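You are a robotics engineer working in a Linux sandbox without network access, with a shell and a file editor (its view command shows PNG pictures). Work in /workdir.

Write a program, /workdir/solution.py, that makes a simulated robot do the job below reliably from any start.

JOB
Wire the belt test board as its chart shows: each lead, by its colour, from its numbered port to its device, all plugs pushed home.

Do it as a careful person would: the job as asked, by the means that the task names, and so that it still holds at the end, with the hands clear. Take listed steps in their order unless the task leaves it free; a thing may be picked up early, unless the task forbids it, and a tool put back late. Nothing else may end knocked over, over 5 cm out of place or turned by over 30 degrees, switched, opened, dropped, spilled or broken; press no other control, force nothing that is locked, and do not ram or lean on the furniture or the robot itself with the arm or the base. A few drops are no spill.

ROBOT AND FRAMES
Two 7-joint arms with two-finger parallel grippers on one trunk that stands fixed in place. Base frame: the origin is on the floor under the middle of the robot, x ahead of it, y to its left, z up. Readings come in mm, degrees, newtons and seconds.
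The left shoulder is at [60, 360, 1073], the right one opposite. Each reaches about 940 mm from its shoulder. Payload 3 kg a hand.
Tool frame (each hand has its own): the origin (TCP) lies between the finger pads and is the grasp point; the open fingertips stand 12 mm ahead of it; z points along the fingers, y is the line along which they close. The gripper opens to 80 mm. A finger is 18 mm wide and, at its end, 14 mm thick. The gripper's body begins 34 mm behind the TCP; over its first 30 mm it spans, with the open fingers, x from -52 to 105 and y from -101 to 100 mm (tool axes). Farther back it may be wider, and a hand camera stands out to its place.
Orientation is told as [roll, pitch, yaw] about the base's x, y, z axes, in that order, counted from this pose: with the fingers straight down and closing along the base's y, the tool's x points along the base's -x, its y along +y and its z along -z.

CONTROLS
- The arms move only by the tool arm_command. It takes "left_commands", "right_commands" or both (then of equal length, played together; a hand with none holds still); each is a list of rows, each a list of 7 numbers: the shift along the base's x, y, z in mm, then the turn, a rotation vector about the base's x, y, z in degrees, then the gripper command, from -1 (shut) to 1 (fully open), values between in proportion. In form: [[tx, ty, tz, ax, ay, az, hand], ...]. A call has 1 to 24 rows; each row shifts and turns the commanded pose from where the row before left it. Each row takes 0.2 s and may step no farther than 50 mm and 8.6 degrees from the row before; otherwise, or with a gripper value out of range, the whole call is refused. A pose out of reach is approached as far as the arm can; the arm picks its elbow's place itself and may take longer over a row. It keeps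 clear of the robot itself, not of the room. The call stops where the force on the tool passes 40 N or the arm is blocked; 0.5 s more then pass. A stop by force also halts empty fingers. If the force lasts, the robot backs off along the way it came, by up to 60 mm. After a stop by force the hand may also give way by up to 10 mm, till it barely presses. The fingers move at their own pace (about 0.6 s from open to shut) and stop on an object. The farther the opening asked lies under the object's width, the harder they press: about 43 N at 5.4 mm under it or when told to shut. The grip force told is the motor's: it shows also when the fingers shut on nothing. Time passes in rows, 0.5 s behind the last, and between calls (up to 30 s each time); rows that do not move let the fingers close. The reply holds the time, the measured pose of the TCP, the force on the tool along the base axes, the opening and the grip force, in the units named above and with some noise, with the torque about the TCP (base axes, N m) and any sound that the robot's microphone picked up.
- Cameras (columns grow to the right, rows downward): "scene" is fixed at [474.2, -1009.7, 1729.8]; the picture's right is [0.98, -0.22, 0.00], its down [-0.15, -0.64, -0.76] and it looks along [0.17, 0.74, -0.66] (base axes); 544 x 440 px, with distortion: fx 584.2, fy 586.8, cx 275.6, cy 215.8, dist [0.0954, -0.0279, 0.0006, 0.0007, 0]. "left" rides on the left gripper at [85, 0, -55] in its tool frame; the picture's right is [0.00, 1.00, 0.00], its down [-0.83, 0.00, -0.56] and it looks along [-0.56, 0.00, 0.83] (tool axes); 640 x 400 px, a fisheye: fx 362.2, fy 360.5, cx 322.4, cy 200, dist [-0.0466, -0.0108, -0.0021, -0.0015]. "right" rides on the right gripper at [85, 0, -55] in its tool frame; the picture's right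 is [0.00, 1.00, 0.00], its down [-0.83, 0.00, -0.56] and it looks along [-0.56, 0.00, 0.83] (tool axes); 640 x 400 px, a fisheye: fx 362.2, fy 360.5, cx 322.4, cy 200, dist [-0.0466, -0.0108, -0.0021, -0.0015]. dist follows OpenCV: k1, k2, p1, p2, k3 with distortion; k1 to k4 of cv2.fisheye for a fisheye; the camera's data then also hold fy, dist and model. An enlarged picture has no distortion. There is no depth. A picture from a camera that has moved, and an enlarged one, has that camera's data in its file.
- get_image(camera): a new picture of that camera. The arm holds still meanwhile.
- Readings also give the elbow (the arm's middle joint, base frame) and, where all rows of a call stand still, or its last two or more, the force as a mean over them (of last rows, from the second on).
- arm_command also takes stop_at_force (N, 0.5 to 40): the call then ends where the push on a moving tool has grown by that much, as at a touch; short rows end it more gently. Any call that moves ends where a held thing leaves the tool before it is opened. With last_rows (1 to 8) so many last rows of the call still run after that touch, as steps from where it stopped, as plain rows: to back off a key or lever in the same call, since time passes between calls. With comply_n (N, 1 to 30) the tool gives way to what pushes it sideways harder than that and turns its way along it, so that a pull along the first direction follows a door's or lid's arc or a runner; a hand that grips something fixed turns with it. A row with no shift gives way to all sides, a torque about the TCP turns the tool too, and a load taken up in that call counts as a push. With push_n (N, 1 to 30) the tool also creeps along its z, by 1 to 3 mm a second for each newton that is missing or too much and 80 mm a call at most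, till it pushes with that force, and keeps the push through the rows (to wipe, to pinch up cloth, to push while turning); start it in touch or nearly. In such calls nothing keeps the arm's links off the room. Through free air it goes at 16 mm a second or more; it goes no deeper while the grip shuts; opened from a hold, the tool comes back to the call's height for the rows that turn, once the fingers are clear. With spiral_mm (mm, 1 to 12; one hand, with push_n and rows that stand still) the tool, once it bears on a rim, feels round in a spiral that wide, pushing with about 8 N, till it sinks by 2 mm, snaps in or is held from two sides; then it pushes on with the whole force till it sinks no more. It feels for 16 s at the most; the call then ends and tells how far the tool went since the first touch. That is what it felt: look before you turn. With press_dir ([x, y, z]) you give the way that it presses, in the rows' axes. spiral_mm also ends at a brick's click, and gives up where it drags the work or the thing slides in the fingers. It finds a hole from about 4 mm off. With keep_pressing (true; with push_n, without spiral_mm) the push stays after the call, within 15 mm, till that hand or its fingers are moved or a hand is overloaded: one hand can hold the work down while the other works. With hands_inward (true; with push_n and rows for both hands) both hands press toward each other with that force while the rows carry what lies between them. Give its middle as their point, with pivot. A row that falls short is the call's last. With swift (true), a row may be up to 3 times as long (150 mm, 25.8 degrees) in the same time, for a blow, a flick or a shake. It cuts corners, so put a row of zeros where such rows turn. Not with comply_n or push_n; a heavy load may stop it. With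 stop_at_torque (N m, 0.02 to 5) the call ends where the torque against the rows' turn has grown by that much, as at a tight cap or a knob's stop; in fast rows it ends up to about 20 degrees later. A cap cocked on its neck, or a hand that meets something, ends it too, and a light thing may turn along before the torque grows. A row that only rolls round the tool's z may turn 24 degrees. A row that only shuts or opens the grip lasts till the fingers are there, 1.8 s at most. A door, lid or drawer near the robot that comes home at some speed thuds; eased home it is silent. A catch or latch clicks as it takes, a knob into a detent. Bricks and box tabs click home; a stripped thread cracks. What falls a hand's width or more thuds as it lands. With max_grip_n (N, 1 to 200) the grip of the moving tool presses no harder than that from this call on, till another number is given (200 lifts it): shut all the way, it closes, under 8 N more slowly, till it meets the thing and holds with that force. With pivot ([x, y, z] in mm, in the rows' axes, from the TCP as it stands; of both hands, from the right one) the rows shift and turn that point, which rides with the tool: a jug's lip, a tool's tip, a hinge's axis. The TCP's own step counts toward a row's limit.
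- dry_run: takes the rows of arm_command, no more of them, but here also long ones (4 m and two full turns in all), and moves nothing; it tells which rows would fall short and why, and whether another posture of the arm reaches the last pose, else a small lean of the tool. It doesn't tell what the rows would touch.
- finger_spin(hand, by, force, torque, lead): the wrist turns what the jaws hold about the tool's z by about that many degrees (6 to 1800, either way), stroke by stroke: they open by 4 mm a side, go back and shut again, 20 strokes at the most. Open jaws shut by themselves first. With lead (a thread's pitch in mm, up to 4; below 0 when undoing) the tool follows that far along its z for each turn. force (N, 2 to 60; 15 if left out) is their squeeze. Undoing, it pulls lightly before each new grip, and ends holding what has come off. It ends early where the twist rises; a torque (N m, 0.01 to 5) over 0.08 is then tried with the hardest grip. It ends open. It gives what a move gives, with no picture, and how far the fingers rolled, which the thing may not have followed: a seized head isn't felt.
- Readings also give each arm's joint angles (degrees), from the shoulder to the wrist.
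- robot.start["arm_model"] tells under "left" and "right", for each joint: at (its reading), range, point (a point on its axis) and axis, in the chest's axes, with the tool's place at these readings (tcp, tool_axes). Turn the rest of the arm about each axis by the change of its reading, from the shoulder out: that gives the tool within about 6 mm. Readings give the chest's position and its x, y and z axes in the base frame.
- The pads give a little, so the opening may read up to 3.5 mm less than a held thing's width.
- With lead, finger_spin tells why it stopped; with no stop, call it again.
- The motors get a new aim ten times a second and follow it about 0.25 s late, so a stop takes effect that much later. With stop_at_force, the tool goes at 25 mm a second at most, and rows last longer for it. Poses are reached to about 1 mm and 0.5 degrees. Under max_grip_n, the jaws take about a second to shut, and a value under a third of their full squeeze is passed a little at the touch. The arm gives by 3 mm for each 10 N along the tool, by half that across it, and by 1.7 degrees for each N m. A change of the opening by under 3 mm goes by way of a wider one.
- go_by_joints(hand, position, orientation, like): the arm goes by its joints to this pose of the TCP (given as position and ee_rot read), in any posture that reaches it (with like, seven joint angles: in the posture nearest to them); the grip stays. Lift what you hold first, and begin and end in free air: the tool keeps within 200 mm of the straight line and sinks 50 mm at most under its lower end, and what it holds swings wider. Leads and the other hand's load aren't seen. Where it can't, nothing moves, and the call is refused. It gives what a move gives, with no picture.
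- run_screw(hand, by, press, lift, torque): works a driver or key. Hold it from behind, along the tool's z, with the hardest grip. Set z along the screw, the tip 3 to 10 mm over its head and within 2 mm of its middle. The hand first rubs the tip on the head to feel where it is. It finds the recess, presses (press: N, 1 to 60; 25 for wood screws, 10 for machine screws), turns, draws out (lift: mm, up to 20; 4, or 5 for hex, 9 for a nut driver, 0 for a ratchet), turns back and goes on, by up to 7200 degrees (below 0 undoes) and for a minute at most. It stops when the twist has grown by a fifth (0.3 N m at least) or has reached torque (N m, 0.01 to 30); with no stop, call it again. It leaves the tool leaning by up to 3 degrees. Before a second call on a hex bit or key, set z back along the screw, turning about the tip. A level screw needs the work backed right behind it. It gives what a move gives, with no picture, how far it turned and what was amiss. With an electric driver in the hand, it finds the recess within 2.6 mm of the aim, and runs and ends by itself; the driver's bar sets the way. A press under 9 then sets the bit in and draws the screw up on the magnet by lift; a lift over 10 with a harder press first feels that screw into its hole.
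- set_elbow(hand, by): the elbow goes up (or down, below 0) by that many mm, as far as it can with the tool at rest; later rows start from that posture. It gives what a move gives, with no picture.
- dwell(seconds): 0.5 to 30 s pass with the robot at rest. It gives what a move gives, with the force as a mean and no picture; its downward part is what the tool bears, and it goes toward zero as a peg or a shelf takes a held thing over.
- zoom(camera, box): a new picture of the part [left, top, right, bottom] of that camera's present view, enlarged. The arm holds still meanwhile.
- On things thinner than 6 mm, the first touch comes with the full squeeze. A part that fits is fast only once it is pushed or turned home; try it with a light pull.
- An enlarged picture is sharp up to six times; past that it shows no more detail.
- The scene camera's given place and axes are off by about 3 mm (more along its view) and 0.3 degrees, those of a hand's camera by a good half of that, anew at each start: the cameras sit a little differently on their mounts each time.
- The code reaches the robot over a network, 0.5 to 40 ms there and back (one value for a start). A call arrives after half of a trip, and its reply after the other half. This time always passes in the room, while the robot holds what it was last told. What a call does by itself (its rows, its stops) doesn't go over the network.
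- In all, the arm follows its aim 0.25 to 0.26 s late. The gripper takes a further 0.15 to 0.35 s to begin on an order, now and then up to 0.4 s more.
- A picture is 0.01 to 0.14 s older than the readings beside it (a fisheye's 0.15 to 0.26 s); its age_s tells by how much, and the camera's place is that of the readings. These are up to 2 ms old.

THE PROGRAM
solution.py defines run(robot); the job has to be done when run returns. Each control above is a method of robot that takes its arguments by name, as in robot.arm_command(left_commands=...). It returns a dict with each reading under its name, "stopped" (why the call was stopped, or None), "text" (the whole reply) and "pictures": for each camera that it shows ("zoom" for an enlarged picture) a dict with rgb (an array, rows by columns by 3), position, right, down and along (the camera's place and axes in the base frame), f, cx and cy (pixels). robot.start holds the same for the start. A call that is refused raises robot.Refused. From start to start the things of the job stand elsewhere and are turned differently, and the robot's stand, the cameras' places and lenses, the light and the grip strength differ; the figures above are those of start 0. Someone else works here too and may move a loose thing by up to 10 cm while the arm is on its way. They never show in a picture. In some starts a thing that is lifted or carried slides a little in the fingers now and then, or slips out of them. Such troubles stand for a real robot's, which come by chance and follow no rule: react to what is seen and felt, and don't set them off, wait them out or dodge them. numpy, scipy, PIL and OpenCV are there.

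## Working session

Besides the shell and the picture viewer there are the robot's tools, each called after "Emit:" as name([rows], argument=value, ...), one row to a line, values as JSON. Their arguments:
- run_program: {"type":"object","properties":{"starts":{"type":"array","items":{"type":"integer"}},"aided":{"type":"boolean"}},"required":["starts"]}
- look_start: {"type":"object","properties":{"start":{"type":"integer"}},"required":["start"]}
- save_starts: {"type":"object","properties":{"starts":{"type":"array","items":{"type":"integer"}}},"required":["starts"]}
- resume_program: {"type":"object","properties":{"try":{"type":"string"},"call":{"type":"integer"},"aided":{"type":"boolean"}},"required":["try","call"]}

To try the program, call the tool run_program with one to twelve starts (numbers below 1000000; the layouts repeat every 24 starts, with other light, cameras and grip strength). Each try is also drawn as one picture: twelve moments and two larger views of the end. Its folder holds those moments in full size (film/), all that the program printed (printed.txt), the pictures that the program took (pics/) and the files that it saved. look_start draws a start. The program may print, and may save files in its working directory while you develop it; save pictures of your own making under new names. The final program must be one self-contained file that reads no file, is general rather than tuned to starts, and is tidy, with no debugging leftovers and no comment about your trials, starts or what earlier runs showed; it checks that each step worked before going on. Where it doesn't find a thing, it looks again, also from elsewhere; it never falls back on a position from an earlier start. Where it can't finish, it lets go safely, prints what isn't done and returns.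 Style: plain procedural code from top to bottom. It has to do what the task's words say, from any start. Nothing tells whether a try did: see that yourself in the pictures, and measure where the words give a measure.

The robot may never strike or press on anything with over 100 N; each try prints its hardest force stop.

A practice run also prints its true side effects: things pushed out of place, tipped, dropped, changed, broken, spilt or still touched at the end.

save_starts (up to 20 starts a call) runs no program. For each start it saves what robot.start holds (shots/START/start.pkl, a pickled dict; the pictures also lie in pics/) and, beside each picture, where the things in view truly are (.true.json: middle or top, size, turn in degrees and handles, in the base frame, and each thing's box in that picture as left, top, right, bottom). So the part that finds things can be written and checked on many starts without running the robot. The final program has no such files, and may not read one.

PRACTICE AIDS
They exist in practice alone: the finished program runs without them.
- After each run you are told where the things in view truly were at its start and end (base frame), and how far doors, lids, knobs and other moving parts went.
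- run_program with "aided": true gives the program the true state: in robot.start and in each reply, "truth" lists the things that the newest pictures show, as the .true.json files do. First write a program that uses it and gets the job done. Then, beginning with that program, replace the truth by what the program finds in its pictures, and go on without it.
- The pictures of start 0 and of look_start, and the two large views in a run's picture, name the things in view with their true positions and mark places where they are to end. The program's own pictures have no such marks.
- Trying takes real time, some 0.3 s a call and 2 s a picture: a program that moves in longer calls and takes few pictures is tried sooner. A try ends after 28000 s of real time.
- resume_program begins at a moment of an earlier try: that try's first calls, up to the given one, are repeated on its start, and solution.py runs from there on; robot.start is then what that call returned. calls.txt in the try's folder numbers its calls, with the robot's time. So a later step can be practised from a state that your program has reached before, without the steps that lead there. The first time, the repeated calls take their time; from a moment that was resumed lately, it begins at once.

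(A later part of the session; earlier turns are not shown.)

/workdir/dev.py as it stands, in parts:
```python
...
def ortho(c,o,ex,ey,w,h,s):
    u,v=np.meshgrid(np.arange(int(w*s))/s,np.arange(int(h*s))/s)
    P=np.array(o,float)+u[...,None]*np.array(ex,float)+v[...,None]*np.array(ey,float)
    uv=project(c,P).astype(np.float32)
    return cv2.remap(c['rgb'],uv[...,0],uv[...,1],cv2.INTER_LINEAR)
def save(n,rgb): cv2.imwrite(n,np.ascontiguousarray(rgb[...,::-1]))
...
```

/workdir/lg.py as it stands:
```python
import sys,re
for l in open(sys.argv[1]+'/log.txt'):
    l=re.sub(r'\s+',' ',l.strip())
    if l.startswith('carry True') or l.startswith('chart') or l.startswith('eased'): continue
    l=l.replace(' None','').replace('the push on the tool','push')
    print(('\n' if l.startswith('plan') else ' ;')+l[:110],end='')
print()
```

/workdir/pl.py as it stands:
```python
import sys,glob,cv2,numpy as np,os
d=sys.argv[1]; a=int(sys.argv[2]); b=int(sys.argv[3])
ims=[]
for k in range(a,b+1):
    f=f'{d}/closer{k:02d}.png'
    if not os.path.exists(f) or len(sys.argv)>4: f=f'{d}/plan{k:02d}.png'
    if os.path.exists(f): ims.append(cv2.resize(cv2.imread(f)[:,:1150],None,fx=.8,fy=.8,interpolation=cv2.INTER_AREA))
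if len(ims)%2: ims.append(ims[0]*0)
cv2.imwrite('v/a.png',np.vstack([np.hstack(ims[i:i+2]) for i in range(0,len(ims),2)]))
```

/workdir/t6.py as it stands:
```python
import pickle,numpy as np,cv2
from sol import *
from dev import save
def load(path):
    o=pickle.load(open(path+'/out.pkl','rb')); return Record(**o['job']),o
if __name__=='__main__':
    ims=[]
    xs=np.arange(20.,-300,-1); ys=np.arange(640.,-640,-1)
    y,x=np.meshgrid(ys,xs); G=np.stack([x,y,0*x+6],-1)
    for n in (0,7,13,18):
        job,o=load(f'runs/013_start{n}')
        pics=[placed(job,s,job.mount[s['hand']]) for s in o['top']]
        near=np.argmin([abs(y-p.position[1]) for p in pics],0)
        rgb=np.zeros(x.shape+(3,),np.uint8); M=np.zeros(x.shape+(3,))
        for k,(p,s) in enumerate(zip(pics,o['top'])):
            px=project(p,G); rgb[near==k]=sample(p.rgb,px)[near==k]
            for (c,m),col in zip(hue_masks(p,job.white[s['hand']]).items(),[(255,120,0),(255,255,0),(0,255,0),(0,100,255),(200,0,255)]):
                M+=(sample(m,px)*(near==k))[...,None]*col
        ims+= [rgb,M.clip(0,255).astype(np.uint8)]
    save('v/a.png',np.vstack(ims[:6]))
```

View /workdir/v/a.png

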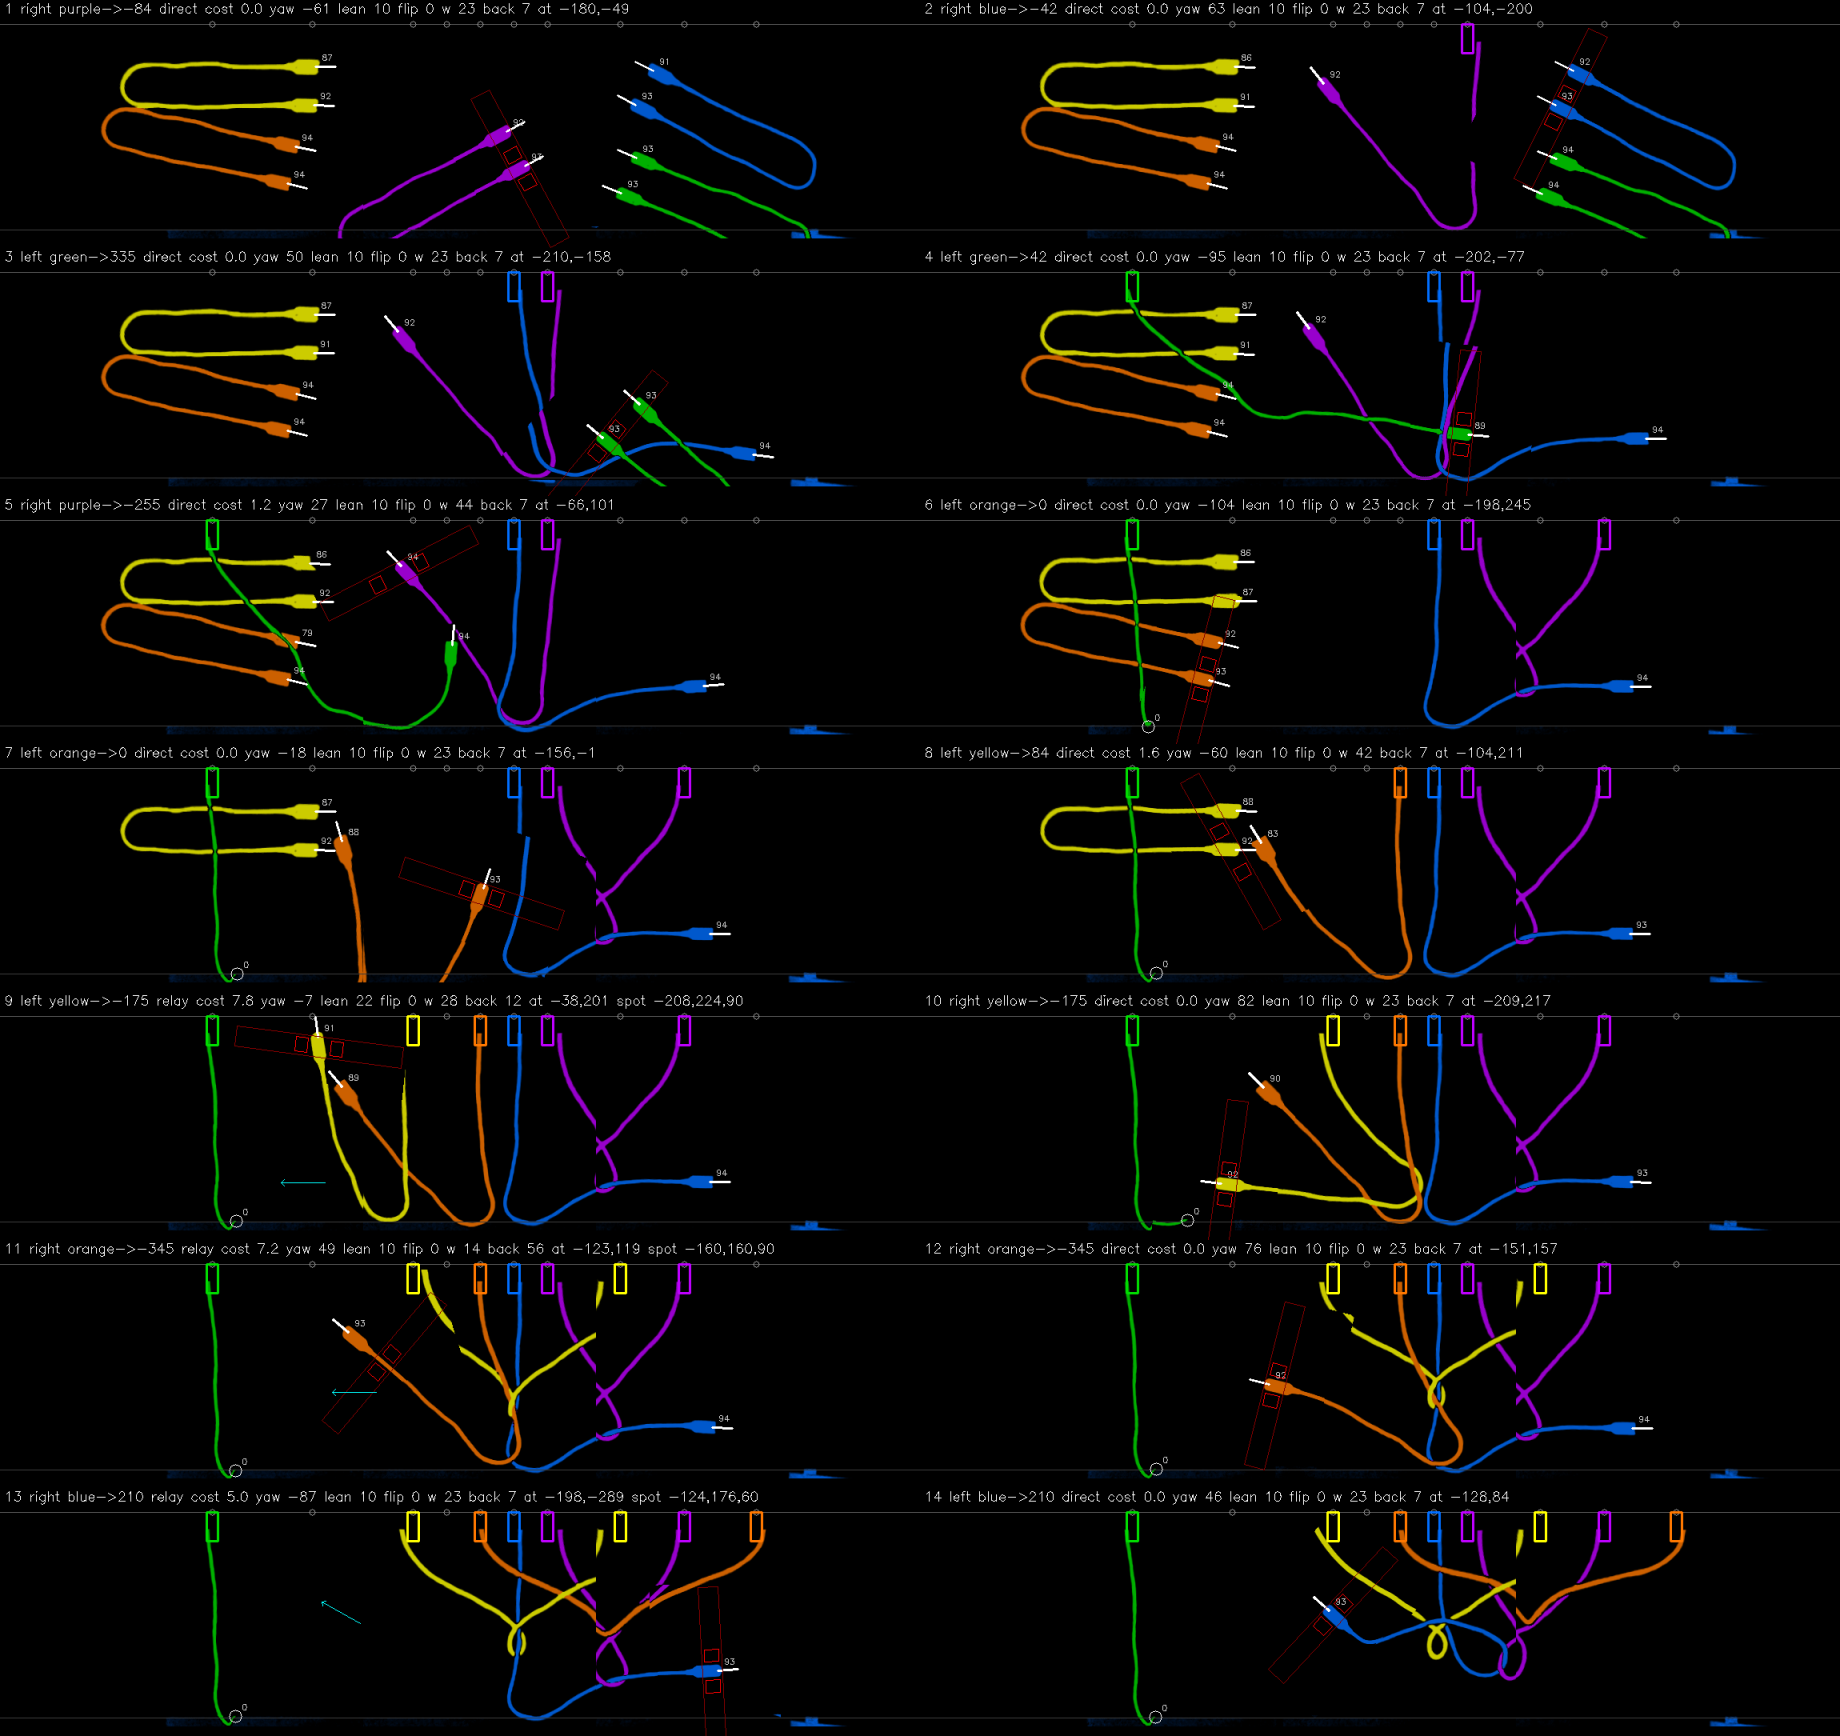

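```bash
cd /workdir && sed -i "s/l=l.replace(' None','')/l=re.sub(r'stopped in row (\\\\d+) \\\\(\\\\w+ hand\\\\): (the force on the tool changed|it sank and bears).*?(True|False)?$',r'S\\\\1 \\\\3',l); l=re.sub(r'real \\\\d+ ','',l); l=l.replace(' None','')/" lg.py && python3 lg.py runs/014_start13 | cut -c1-620; python3 pl.py runs/014_start13 3 20
```

```text
plan 1 t=59 left green->334 direct cost 0.3 yaw 60 lean 10 flip 0 w 28 back 7 at -207,-182 ;closer 1 t=68 left green->334 direct cost 0.3 yaw 62 lean 10 flip 0 w 28 back 7 at -207,-180 ;lowered -0.4 [-1.2 0.4 0.1] S12  ;shut 14.3 21.9 [ 0.1 -0.1 0.6] [-206.9 -180.6 13.8] ;held [-0.5 0.18 -0.87 10.12 1.13] 0.96 0.06
plan 2 t=102 left green->334 direct cost 0.0 yaw -68 lean 10 flip 0 w 23 back 7 at -191,4 ;closer 2 t=111 left green->334 direct cost 0.0 yaw -68 lean 10 flip 0 w 23 back 7 at -189,0 ;lowered -0.4 [-0.1 0.1 0.3] S12  ;shut 14.4 21.8 [-0.7 0.2 -0.5] [-189.7 -1.7 13.6] ;held [-4.13 0.1 -0.31 -0.01 0.24] 1.0 0.06 ;enter [ 2.9 0.6 -0.3] [-0.8 1.6 -0.7] S8  ;spiral [12.7 0.5 -0.5] [-1.5 0.1 -1.2] S3 True ;push [12.8 0.5 -0.6] [-0.7 -0.1 -0.6] S5 True ;push [12.9 0.5 -0.7] [-1.4 -0.3 -0.5] S5 True ;push [12.9 0.6 -0.8] [-0.2 -0.3 -0.7] S5 True
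plan 3 t=159 left green->42 direct cost 0.0 yaw 14 lean 10 flip 0 w 23 back 7 at -158,341 ;closer 3 t=166 left green->42 direct cost 0.0 yaw 16 lean 10 flip 0 w 23 back 7 at -157,341 ;lowered -0.4 [0.1 0.4 0.3] S12  ;shut 14.2 21.7 [-0.3 0.3 0.6] [-156.7 341.1 14.5] ;held [-1.69 0.17 -0.24 13.94 2.03] 0.87 0.1
plan 4 t=200 left green->42 direct cost 0.0 yaw -55 lean 10 flip 0 w 23 back 7 at -131,58 ;closer 4 t=208 left green->42 direct cost 0.0 yaw -52 lean 10 flip 0 w 23 back 7 at -127,53 ;lowered -0.4 [ 0.6 0.6 -0.9] S12  ;shut 14.3 22.2 [ 0.1 0.3 -0.6] [-127.4 54.4 13.6] ;held [-2.75 -0.14 -0.3 0. 0.17] 1.0 0.07 ;enter [ 4.2 0.3 -0.7] [-2.1 0.2 -0.1] ;push [13.1 0.3 -0.5] [-9.1 2.4 2.1] True
plan 5 t=244 right purple->-84 direct cost 1.2 yaw 225 lean 10 flip 0 w 44 back 7 at -122,13 ;closer 5 t=257 right purple->-84 direct cost 0.6 yaw 224 lean 10 flip 0 w 34 back 7 at -122,6 ;lowered -0.1 [ 0.4 -0.7 0.9] S12  ;shut 14.1 22.2 [-1. 0.2 0.7] [-122.5 6.9 14. ] ;held [-1.56 0.07 0.14 -2.11 -0.02] 1.0 0.07 ;enter [ 3.6 0.2 -0.8] [-3.1 1.6 0.9] ;push [11.4 0.8 -0.6] [-17.8 -1.6 3.8] True
plan 6 t=300 right purple->-254 direct cost 0.0 yaw -9 lean 10 flip 0 w 23 back 7 at -87,-44 ;closer 6 t=307 right purple->-254 direct cost 0.0 yaw -9 lean 10 flip 0 w 23 back 7 at -86,-44 ;lowered -0.5 [ 0. -0.6 0.8] S12  ;shut 14.2 21.9 [-0.4 -0.6 0.3] [-86.7 -44.4 14.6] ;held [-2.64 0.16 -0.84 4.15 0.2 ] 0.99 0.06 ;enter [3.8 0.2 0.1] [-2.4 0.4 0.8] ;push [12.7 0.2 -0.1] [-14.9 -0.7 3.3] True
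plan 7 t=342 left yellow->84 direct cost 1.6 yaw -57 lean 10 flip 0 w 42 back 7 at -101,160 ;closer 7 t=349 left yellow->84 direct cost 1.6 yaw -58 lean 10 flip 0 w 42 back 7 at -101,158 ;lowered -0.5 [-0.1 -0.2 0.2] S12  ;shut 14.3 21.9 [ 0.7 -0.5 1.1] [-101.2 158.7 13.5] ;held [-3.63 -0.09 0.3 0.43 0.73] 1.0 0.03 ;enter [ 1.2 -0. -0.3] [-0.6 -0.8 -0.9] S8  ;spiral [11. 0.3 -0.1] [-0.8 -0. -0.4] S3 True ;push [12.2 0.5 -0.1] [-14.3 2.5 2.2] True
plan 8 t=394 left orange->0 direct cost 1.9 yaw -65 lean 10 flip 0 w 57 back 7 at -160,255 ;closer 8 t=400 left orange->0 direct cost 1.9 yaw -66 lean 10 flip 0 w 57 back 7 at -159,250 ;lowered 2.8 [ 1.3 -0.1 2.4] S9  ;shut 28.4 22.4 [0.8 1.8 2.6] [-159.3 250.2 17.5]
plan 9 t=424 left orange->0 direct cost 2.1 yaw -39 lean 10 flip 0 w 52 back 7 at -165,255 ;closer 9 t=430 left orange->0 direct cost 2.1 yaw -38 lean 10 flip 0 w 52 back 7 at -164,252 ;lowered -0.4 [0.8 0.7 0.6] S12  ;shut 28.8 22.0 [ 0.9 -0.6 -0.2] [-164.2 252.4 13.6]
plan 10 t=453 left orange->0 direct cost 3.0 yaw -44 lean 10 flip 0 w 77 back 7 at -154,269 ;closer 10 t=459 left orange->0 direct cost 3.0 yaw -44 lean 10 flip 0 w 77 back 7 at -152,267 ;lowered -0.4 [ 0.4 -0.2 0.1] S12  ;shut 28.9 22.3 [ 0.5 0.8 -0.5] [-152.9 267.3 13.7]
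plan 11 t=484 left orange->0 direct cost 2.1 yaw -13 lean 10 flip 0 w 52 back 7 at -157,268 ;closer 11 t=489 left orange->0 direct cost 2.1 yaw -11 lean 10 flip 0 w 52 back 7 at -156,268 ;lowered -0.2 [-0.4 -0. 0.4] S11  ;shut 17.8 21.7 [ 1.7 0.5 -0.8] [-156.4 268.7 14.1]
plan 12 t=511 left orange->0 direct cost 3.0 yaw -13 lean 10 flip 0 w 77 back 7 at -153,288 ;closer 12 t=516 left orange->0 direct cost 3.0 yaw -14 lean 10 flip 0 w 77 back 7 at -151,286 ;lowered -0.2 [ 0.3 -0.2 -0.1] S11  ;shut 28.8 21.7 [-0.5 0.6 -0.4] [-151.5 287.8 13.7]
plan 13 t=539 left orange->0 direct cost 3.1 yaw -43 lean 10 flip 0 w 70 back 7 at -141,285 ;closer 13 t=545 left orange->0 direct cost 3.1 yaw -43 lean 10 flip 0 w 70 back 7 at -139,283 ;lowered -0.3 [0.4 0.7 0.7] S12  ;shut 28.7 22.0 [-0.7 -0. 0.5] [-139.8 284.3 14.2]
plan 14 t=571 left orange->0 direct cost 3.0 yaw -39 lean 10 flip 0 w 77 back 7 at -126,297 ;closer 14 t=577 left orange->0 direct cost 3.0 yaw -40 lean 10 flip 0 w 77 back 7 at -123,294 ;lowered -0.4 [-0.8 -0. 0.8] S12  ;shut 29.1 21.8 [ 1. -0.4 0. ] [-123.4 293.9 13.9]
plan 15 t=602 left orange->0 direct cost 3.0 yaw -34 lean 10 flip 0 w 77 back 7 at -116,309 ;closer 15 t=608 left orange->0 direct cost 3.0 yaw -36 lean 10 flip 0 w 77 back 7 at -113,306 ;lowered -0.3 [ 0.8 0. -0.2] S12  ;shut 29.1 21.9 [ 0. -0.3 0. ] [-113.5 307.7 14.2]
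plan 16 t=630 left orange->0 direct cost 3.0 yaw -28 lean 10 flip 0 w 77 back 7 at -107,325 ;closer 16 t=636 left orange->0 direct cost 2.2 yaw 0 lean 10 flip 0 w 52 back 7 at -119,308 ;lowered 3.6 [0.4 0. 1.8] S8  ;shut 14.3 21.6 [-1. -0.2 19.4] [-116.8 309. 28. ] ;held [ 16.5 -1.14 -16.02 19.88 -23.91] 0.87 0.19
plan 17 t=670 left orange->0 direct cost 0.0 yaw 50 lean 10 flip 0 w 23 back 7 at -127,264 ;closer 17 t=677 left orange->0 direct cost 0.0 yaw 50 lean 10 flip 0 w 23 back 7 at -125,267 ;lowered 3.7 [ 1.1 -0.1 0.7] S9  ;shut 14.1 22.1 [-1.1 0.9 0.6] [-126.3 267.6 17.9] ;held [-5.16 -0.04 -4.34 3.5 1.34] 1.0 0.06 ;enter [2.4 0.4 0.6] [-0.7 0.1 0.1] S8  ;spiral [12.1 0.8 1.3] [-2.1 0.2 0.2] S3 True ;push [12.9 0.7 0.5] [-17. 3.9 2.6] True
plan 18 t=716 left orange->-344 relay cost 7.0 yaw -41 lean 10 flip 0 w 14 back 47 at -114,-169 ;closer 18 t=722 left orange->-344 relay cost 7.6 yaw -23 lean 10 flip 0 w 19 back 56 at -119,-168 spot -148,-2 ;lowered -0.4 [-0.2 0.5 0.8] S12  ;shut 3.6 22.1 [-0.2 0.5 0.6] [-118.2 -169. 14.7]
plan 19 t=752 right orange->-344 direct cost 0.0 yaw -63 lean 10 flip 0 w 23 back 7 at -148,-194 ;closer 19 t=759 right orange->-344 direct cost 0.0 yaw -65 lean 10 flip 0 w 23 back 7 at -147,-201 ;lowered -0.5 [-0.4 0.4 -1.4] S12  ;shut 14.3 21.5 [0.1 0.1 0.5] [-147.7 -202. 13.5] ;held [-5.52 0.37 2.4 3.62 0.04] 1.0 0.06 ;enter [ 3.8 0.4 -0.3] [-1.7 1.5 -1.1] ;push [11.3 0.7 -0.2] [-1.6 1.6 -0.4] S12 True ;push [11.4 0.7 -0.1] [-2.7 1.8 0.3] S5 True ;push [11.4 0.6 -0.2] [-1.5 -0.4 -0.1] S5 True
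plan 20 t=799 right blue->-42 relay cost 8.6 yaw 64 lean 10 flip 0 w 19 back 101 at -111,-333 ;closer 20 t=804 right blue->-42 relay cost 8.6 yaw 64 lean 10 flip 0 w 19 back 101 at -110,-333 spot -184,-64, ;lowered -0.3 [-0.9 0.6 0.3] S12  ;shut 3.9 22.1 [-0. 0.1 0. ] [-110.2 -333.3 13.7]
plan 21 t=833 right blue->-42 direct cost 0.0 yaw 133 lean 10 flip 0 w 23 back 7 at -229,-90 ;closer 21 t=841 right blue->-42 direct cost 0.0 yaw 133 lean 10 flip 0 w 23 back 7 at -234,-86 ;lowered -0.4 [ 0.1 -0.3 0.8] S12  ;shut 14.2 21.5 [0.9 0.7 0.7] [-233.9 -86.7 14.5] ;held [-3.12 0.26 -0.89 -1.41 0.4 ] 1.0 0.07 ;enter [ 3.3 0.9 -0.4] [-2.6 2.7 1.2] ;push [11.8 0.8 -0.5] [-13.9 -1.8 3.1] True
plan 22 t=879 right blue->209 relay cost 8.7 yaw -30 lean 10 flip 0 w 19 back 47 at -76,-260 ;closer 22 t=884 right blue->209 relay cost 13.6 yaw -21 lean 10 flip 0 w 14 back 65 at -97,-253 spot -148,256, ;lowered 3.8 [-0. 0.2 1.5] S8 
plan 23 t=901 left yellow->-174 relay cost 7.4 yaw -22 lean 10 flip 0 w 19 back 47 at -60,171 ;closer 23 t=905 left yellow->-174 relay cost 7.4 yaw -22 lean 10 flip 0 w 19 back 47 at -56,169 spot -160,-48, ;lowered -0.3 [-0.4 -0.4 -0.1] S12  ;shut 3.4 21.9 [-0.5 0.7 0.3] [-56.9 169.6 13.8]
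plan 24 t=933 right yellow->-174 direct cost 0.0 yaw -61 lean 10 flip 0 w 23 back 7 at -174,-48 ;closer 24 t=938 right yellow->-174 direct cost 0.0 yaw -63 lean 10 flip 0 w 23 back 7 at -175,-51 ;lowered -0.3 [-0.1 0.8 0. ] S12  ;shut 13.7 22.7 [-0.7 1.2 0.1] [-175.2 -51.4 13.7] ;held [-3.89 0.09 0.5 -0.17 -0.36] 1.0 0.07 ;enter [ 3.7 -0.1 -0.5] [-4. 2.1 1.1] ;push [11.4 0.2 -0.2] [-0.7 0.8 -0.3] S12 True ;push [11.4 0.2 -0.3] [-0.8 0.7 0.1] S5 True ;push [11.3 0.2 -0.3] [-0.5 0.3 0.7] S5 True
plan 25 t=978 right blue->209 relay cost 13.5 yaw -6 lean 10 flip 0 w 19 back 47 at -76,-257 ;closer 25 t=982 none
plan 26 t=989 right blue->209 relay cost 17.7 yaw 10 lean 22 flip 0 w 42 back 38 at -67,-269 ;closer 26 t=993 right blue->209 relay cost 12.9 yaw -5 lean 22 flip 0 w 35 back 38 at -66,-269 spot -136,240,7 ;lowered 3.8 [0.9 1.1 1.6] S9 
plan 27 t=1009 right blue->209 relay cost 20.1 yaw 3 lean 10 flip 0 w 42 back 38 at -73,-273 ;closer 27 t=1013 right blue->209 relay cost 17.7 yaw -11 lean 22 flip 0 w 35 back 38 at -72,-273 spot -136,240 ;lowered 4.0 [0.1 0. 1.2] S3 
plan 28 t=1028 right blue->209 relay cost 23.3 yaw -7 lean 22 flip 0 w 26 back 38 at -71,-271 ;closer 28 t=1033 right blue->209 relay cost 21.0 yaw 6 lean 10 flip 0 w 70 back 38 at -66,-290 spot -148,240,7 ;lowered 9.8 [-0.2 1.4 3.4] S6 
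plan 29 t=1049 right blue->209 relay cost 18.4 yaw 20 lean 10 flip 0 w 49 back 83 at -106,-238 ;closer 29 t=1053 right blue->209 relay cost 18.5 yaw 30 lean 10 flip 0 w 79 back 83 at -106,-237 spot -148,240 ;lowered -0.4 [-0.6 -0.5 2.4] S12  ;shut 3.6 21.8 [ 0.3 -0.8 -0.5] [-106.7 -237. 14.7]
plan 30 t=1086 left blue->209 direct cost 2.9 yaw 35 lean 10 flip 0 w 28 back 7 at -123,209 ;closer 30 t=1090 left blue->209 direct cost 3.4 yaw 34 lean 10 flip 0 w 28 back 12 at -123,209 ;lowered 3.8 [-0. 0.3 1.9] S10  ;shut 14.1 21.8 [ 0.6 -0.2 1.5] [-123.5 209.6 18.3] ;held [ 0.51 -0.02 -4.71 -1.68 1.03] 1.0 0.07 ;enter [ 3.3 0.5 -0.1] [-1.8 0.9 -0.3] ;push [ 8.2 0.7 -0.8] [-0.5 -0.8 -0.8] S11 False ;push [ 8.4 0.9 -1. ] [-1.7 0.7 -0.6] S7 False ;push [ 8.6 0.8 -1.7] [ 0.1 1.4 -4.4] S7 False ;held [-0.07 -0.15 -4.58 -0.12 0.63] 1.0 0.07 ;enter [ 3.9 0.4 -0.2] [-2.6 0.5 1.2] ;push [12.5 0.5 -0.2] [-13.6 1.6 2.9
```

View /workdir/v/a.png

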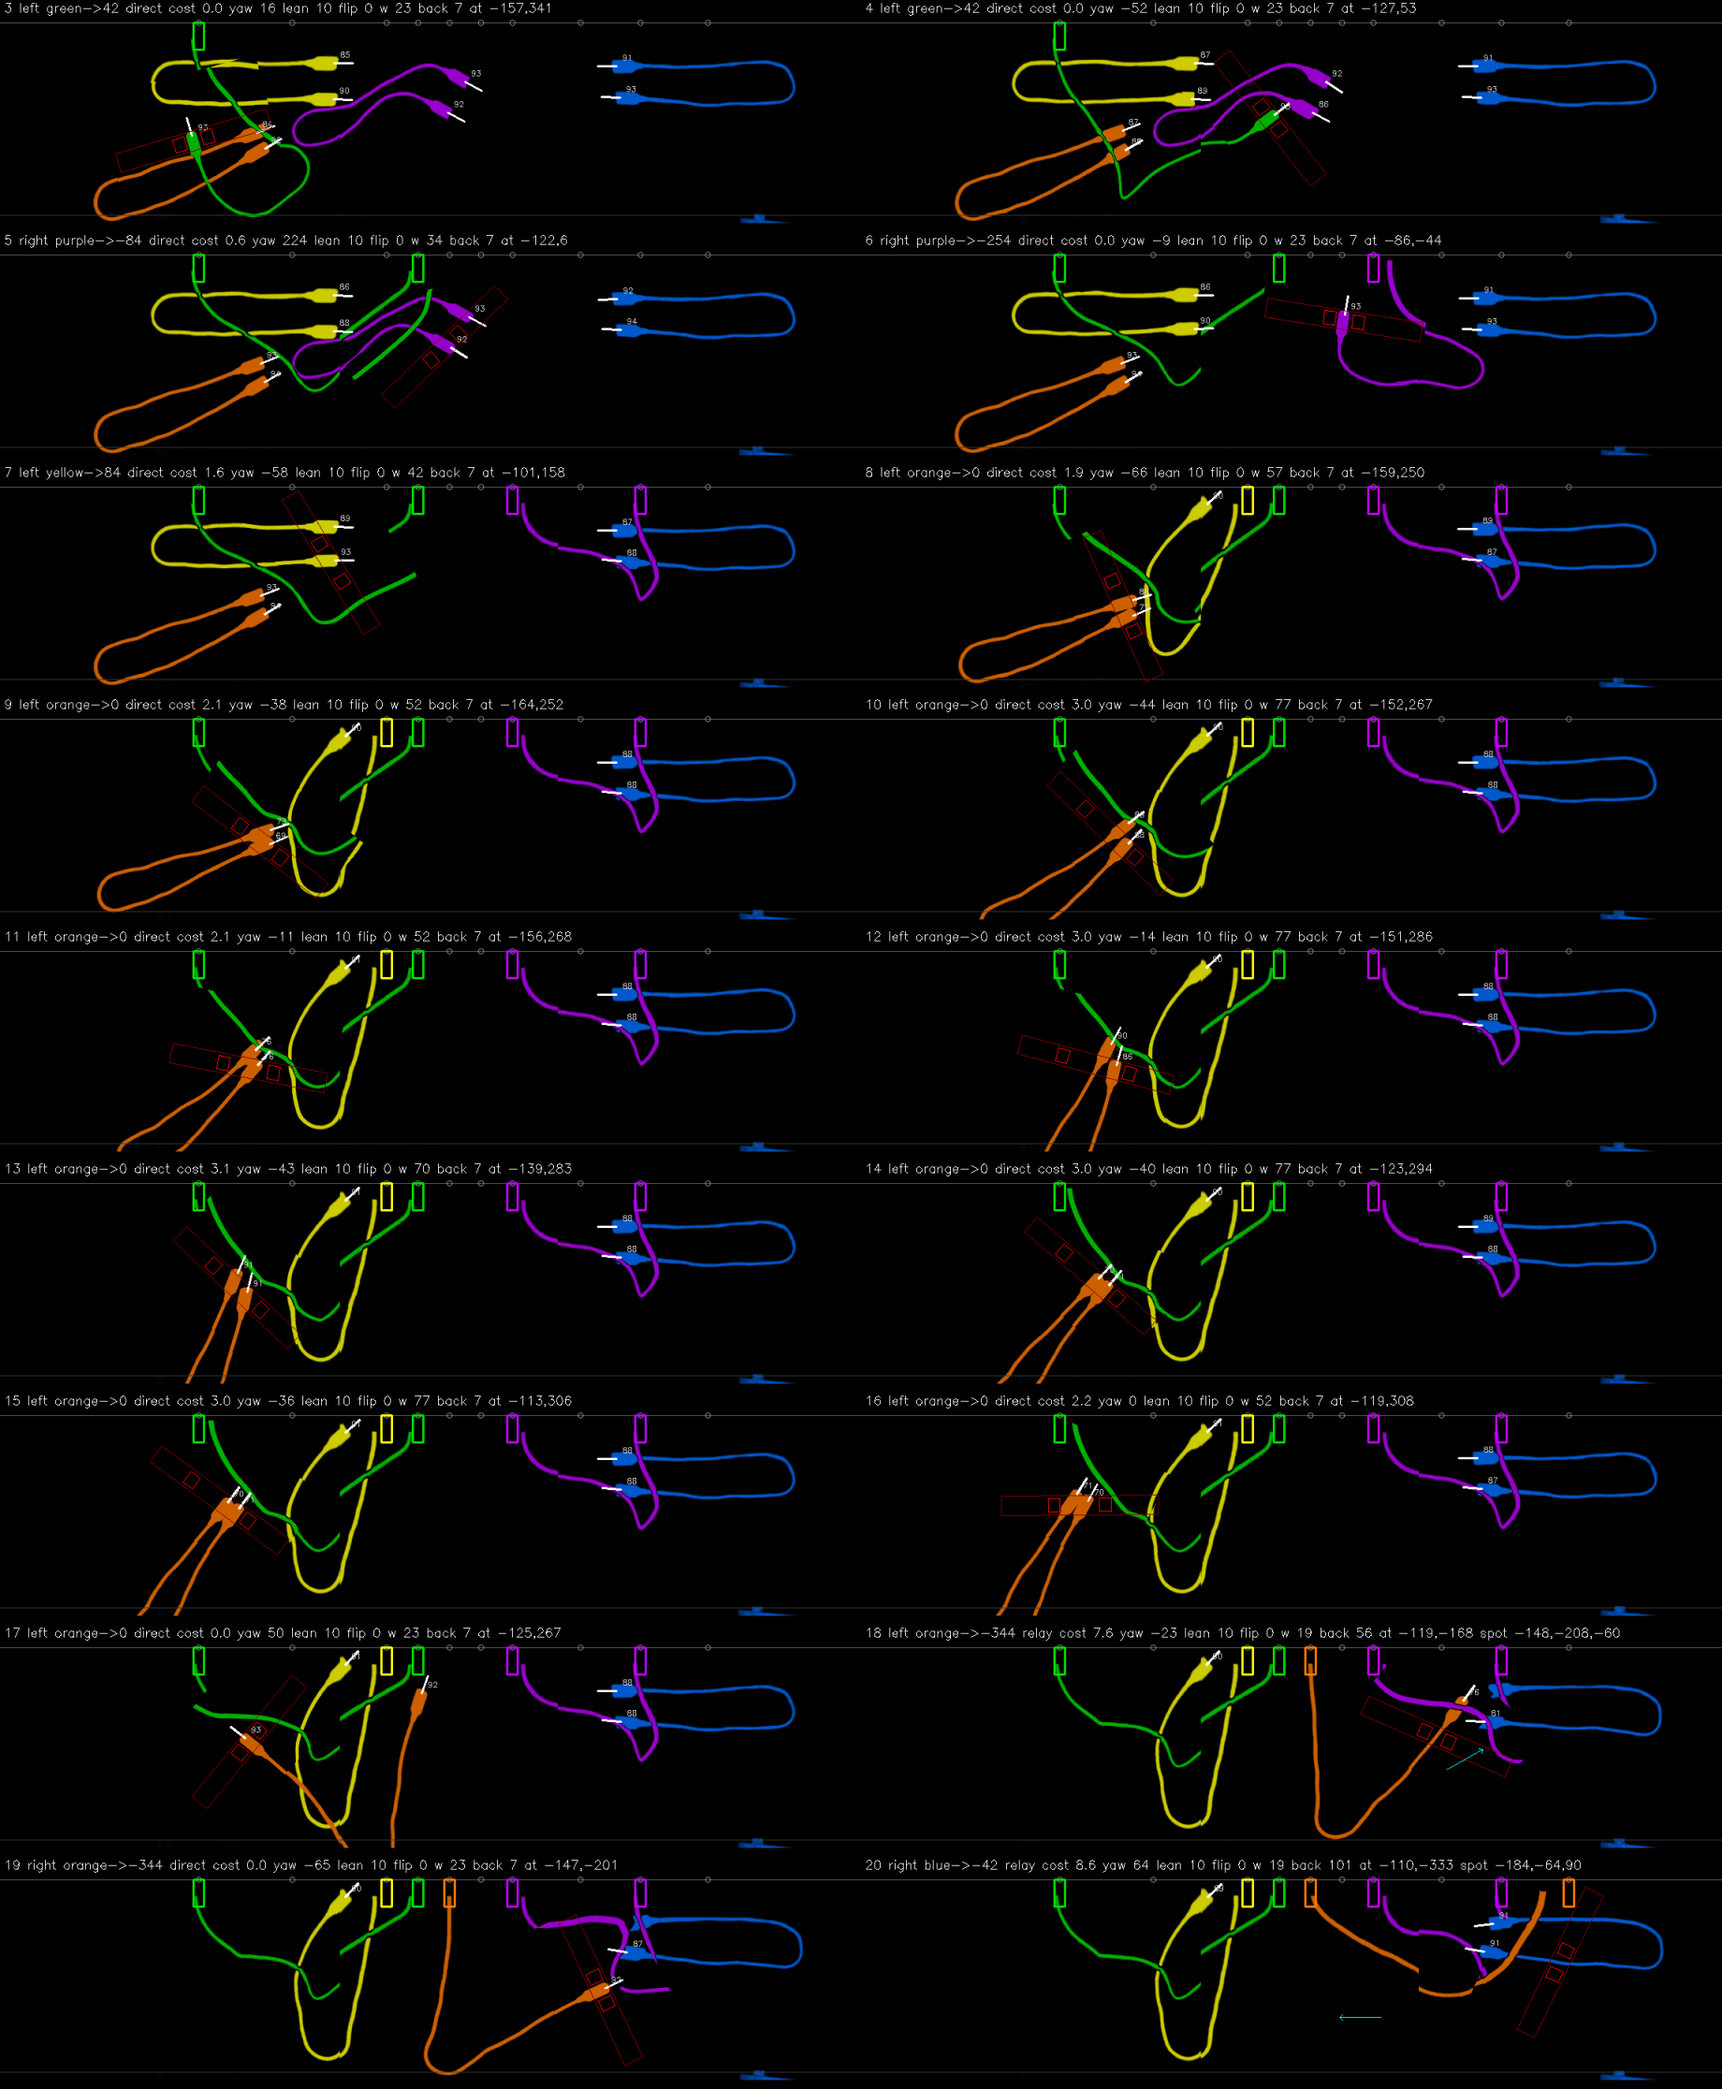

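```bash
cd /workdir && python3 pl.py runs/014_start13 21 30; python3 - <<'E'
from t6 import *
import glob
from dev import loadpic, ortho
# neighbour table: compare two views projected on the bench plane
job,o=load('runs/013_start0')
s=pickle.load(open('shots/0/start.pkl','rb'))
sc=s['pictures']['scene']
a=ortho(sc,[1300,-450,740],[0,-1,0],[-1,0,0],600,900,.6)
b=ortho(o['top'][1],[1300,-450,740],[0,-1,0],[-1,0,0],600,900,.6)
c=ortho(s['pictures']['right'],[1300,-450,740],[0,-1,0],[-1,0,0],600,900,.6)
save('v/b.png',np.hstack([a,b,c]))
E
```

```text
(no output)
```

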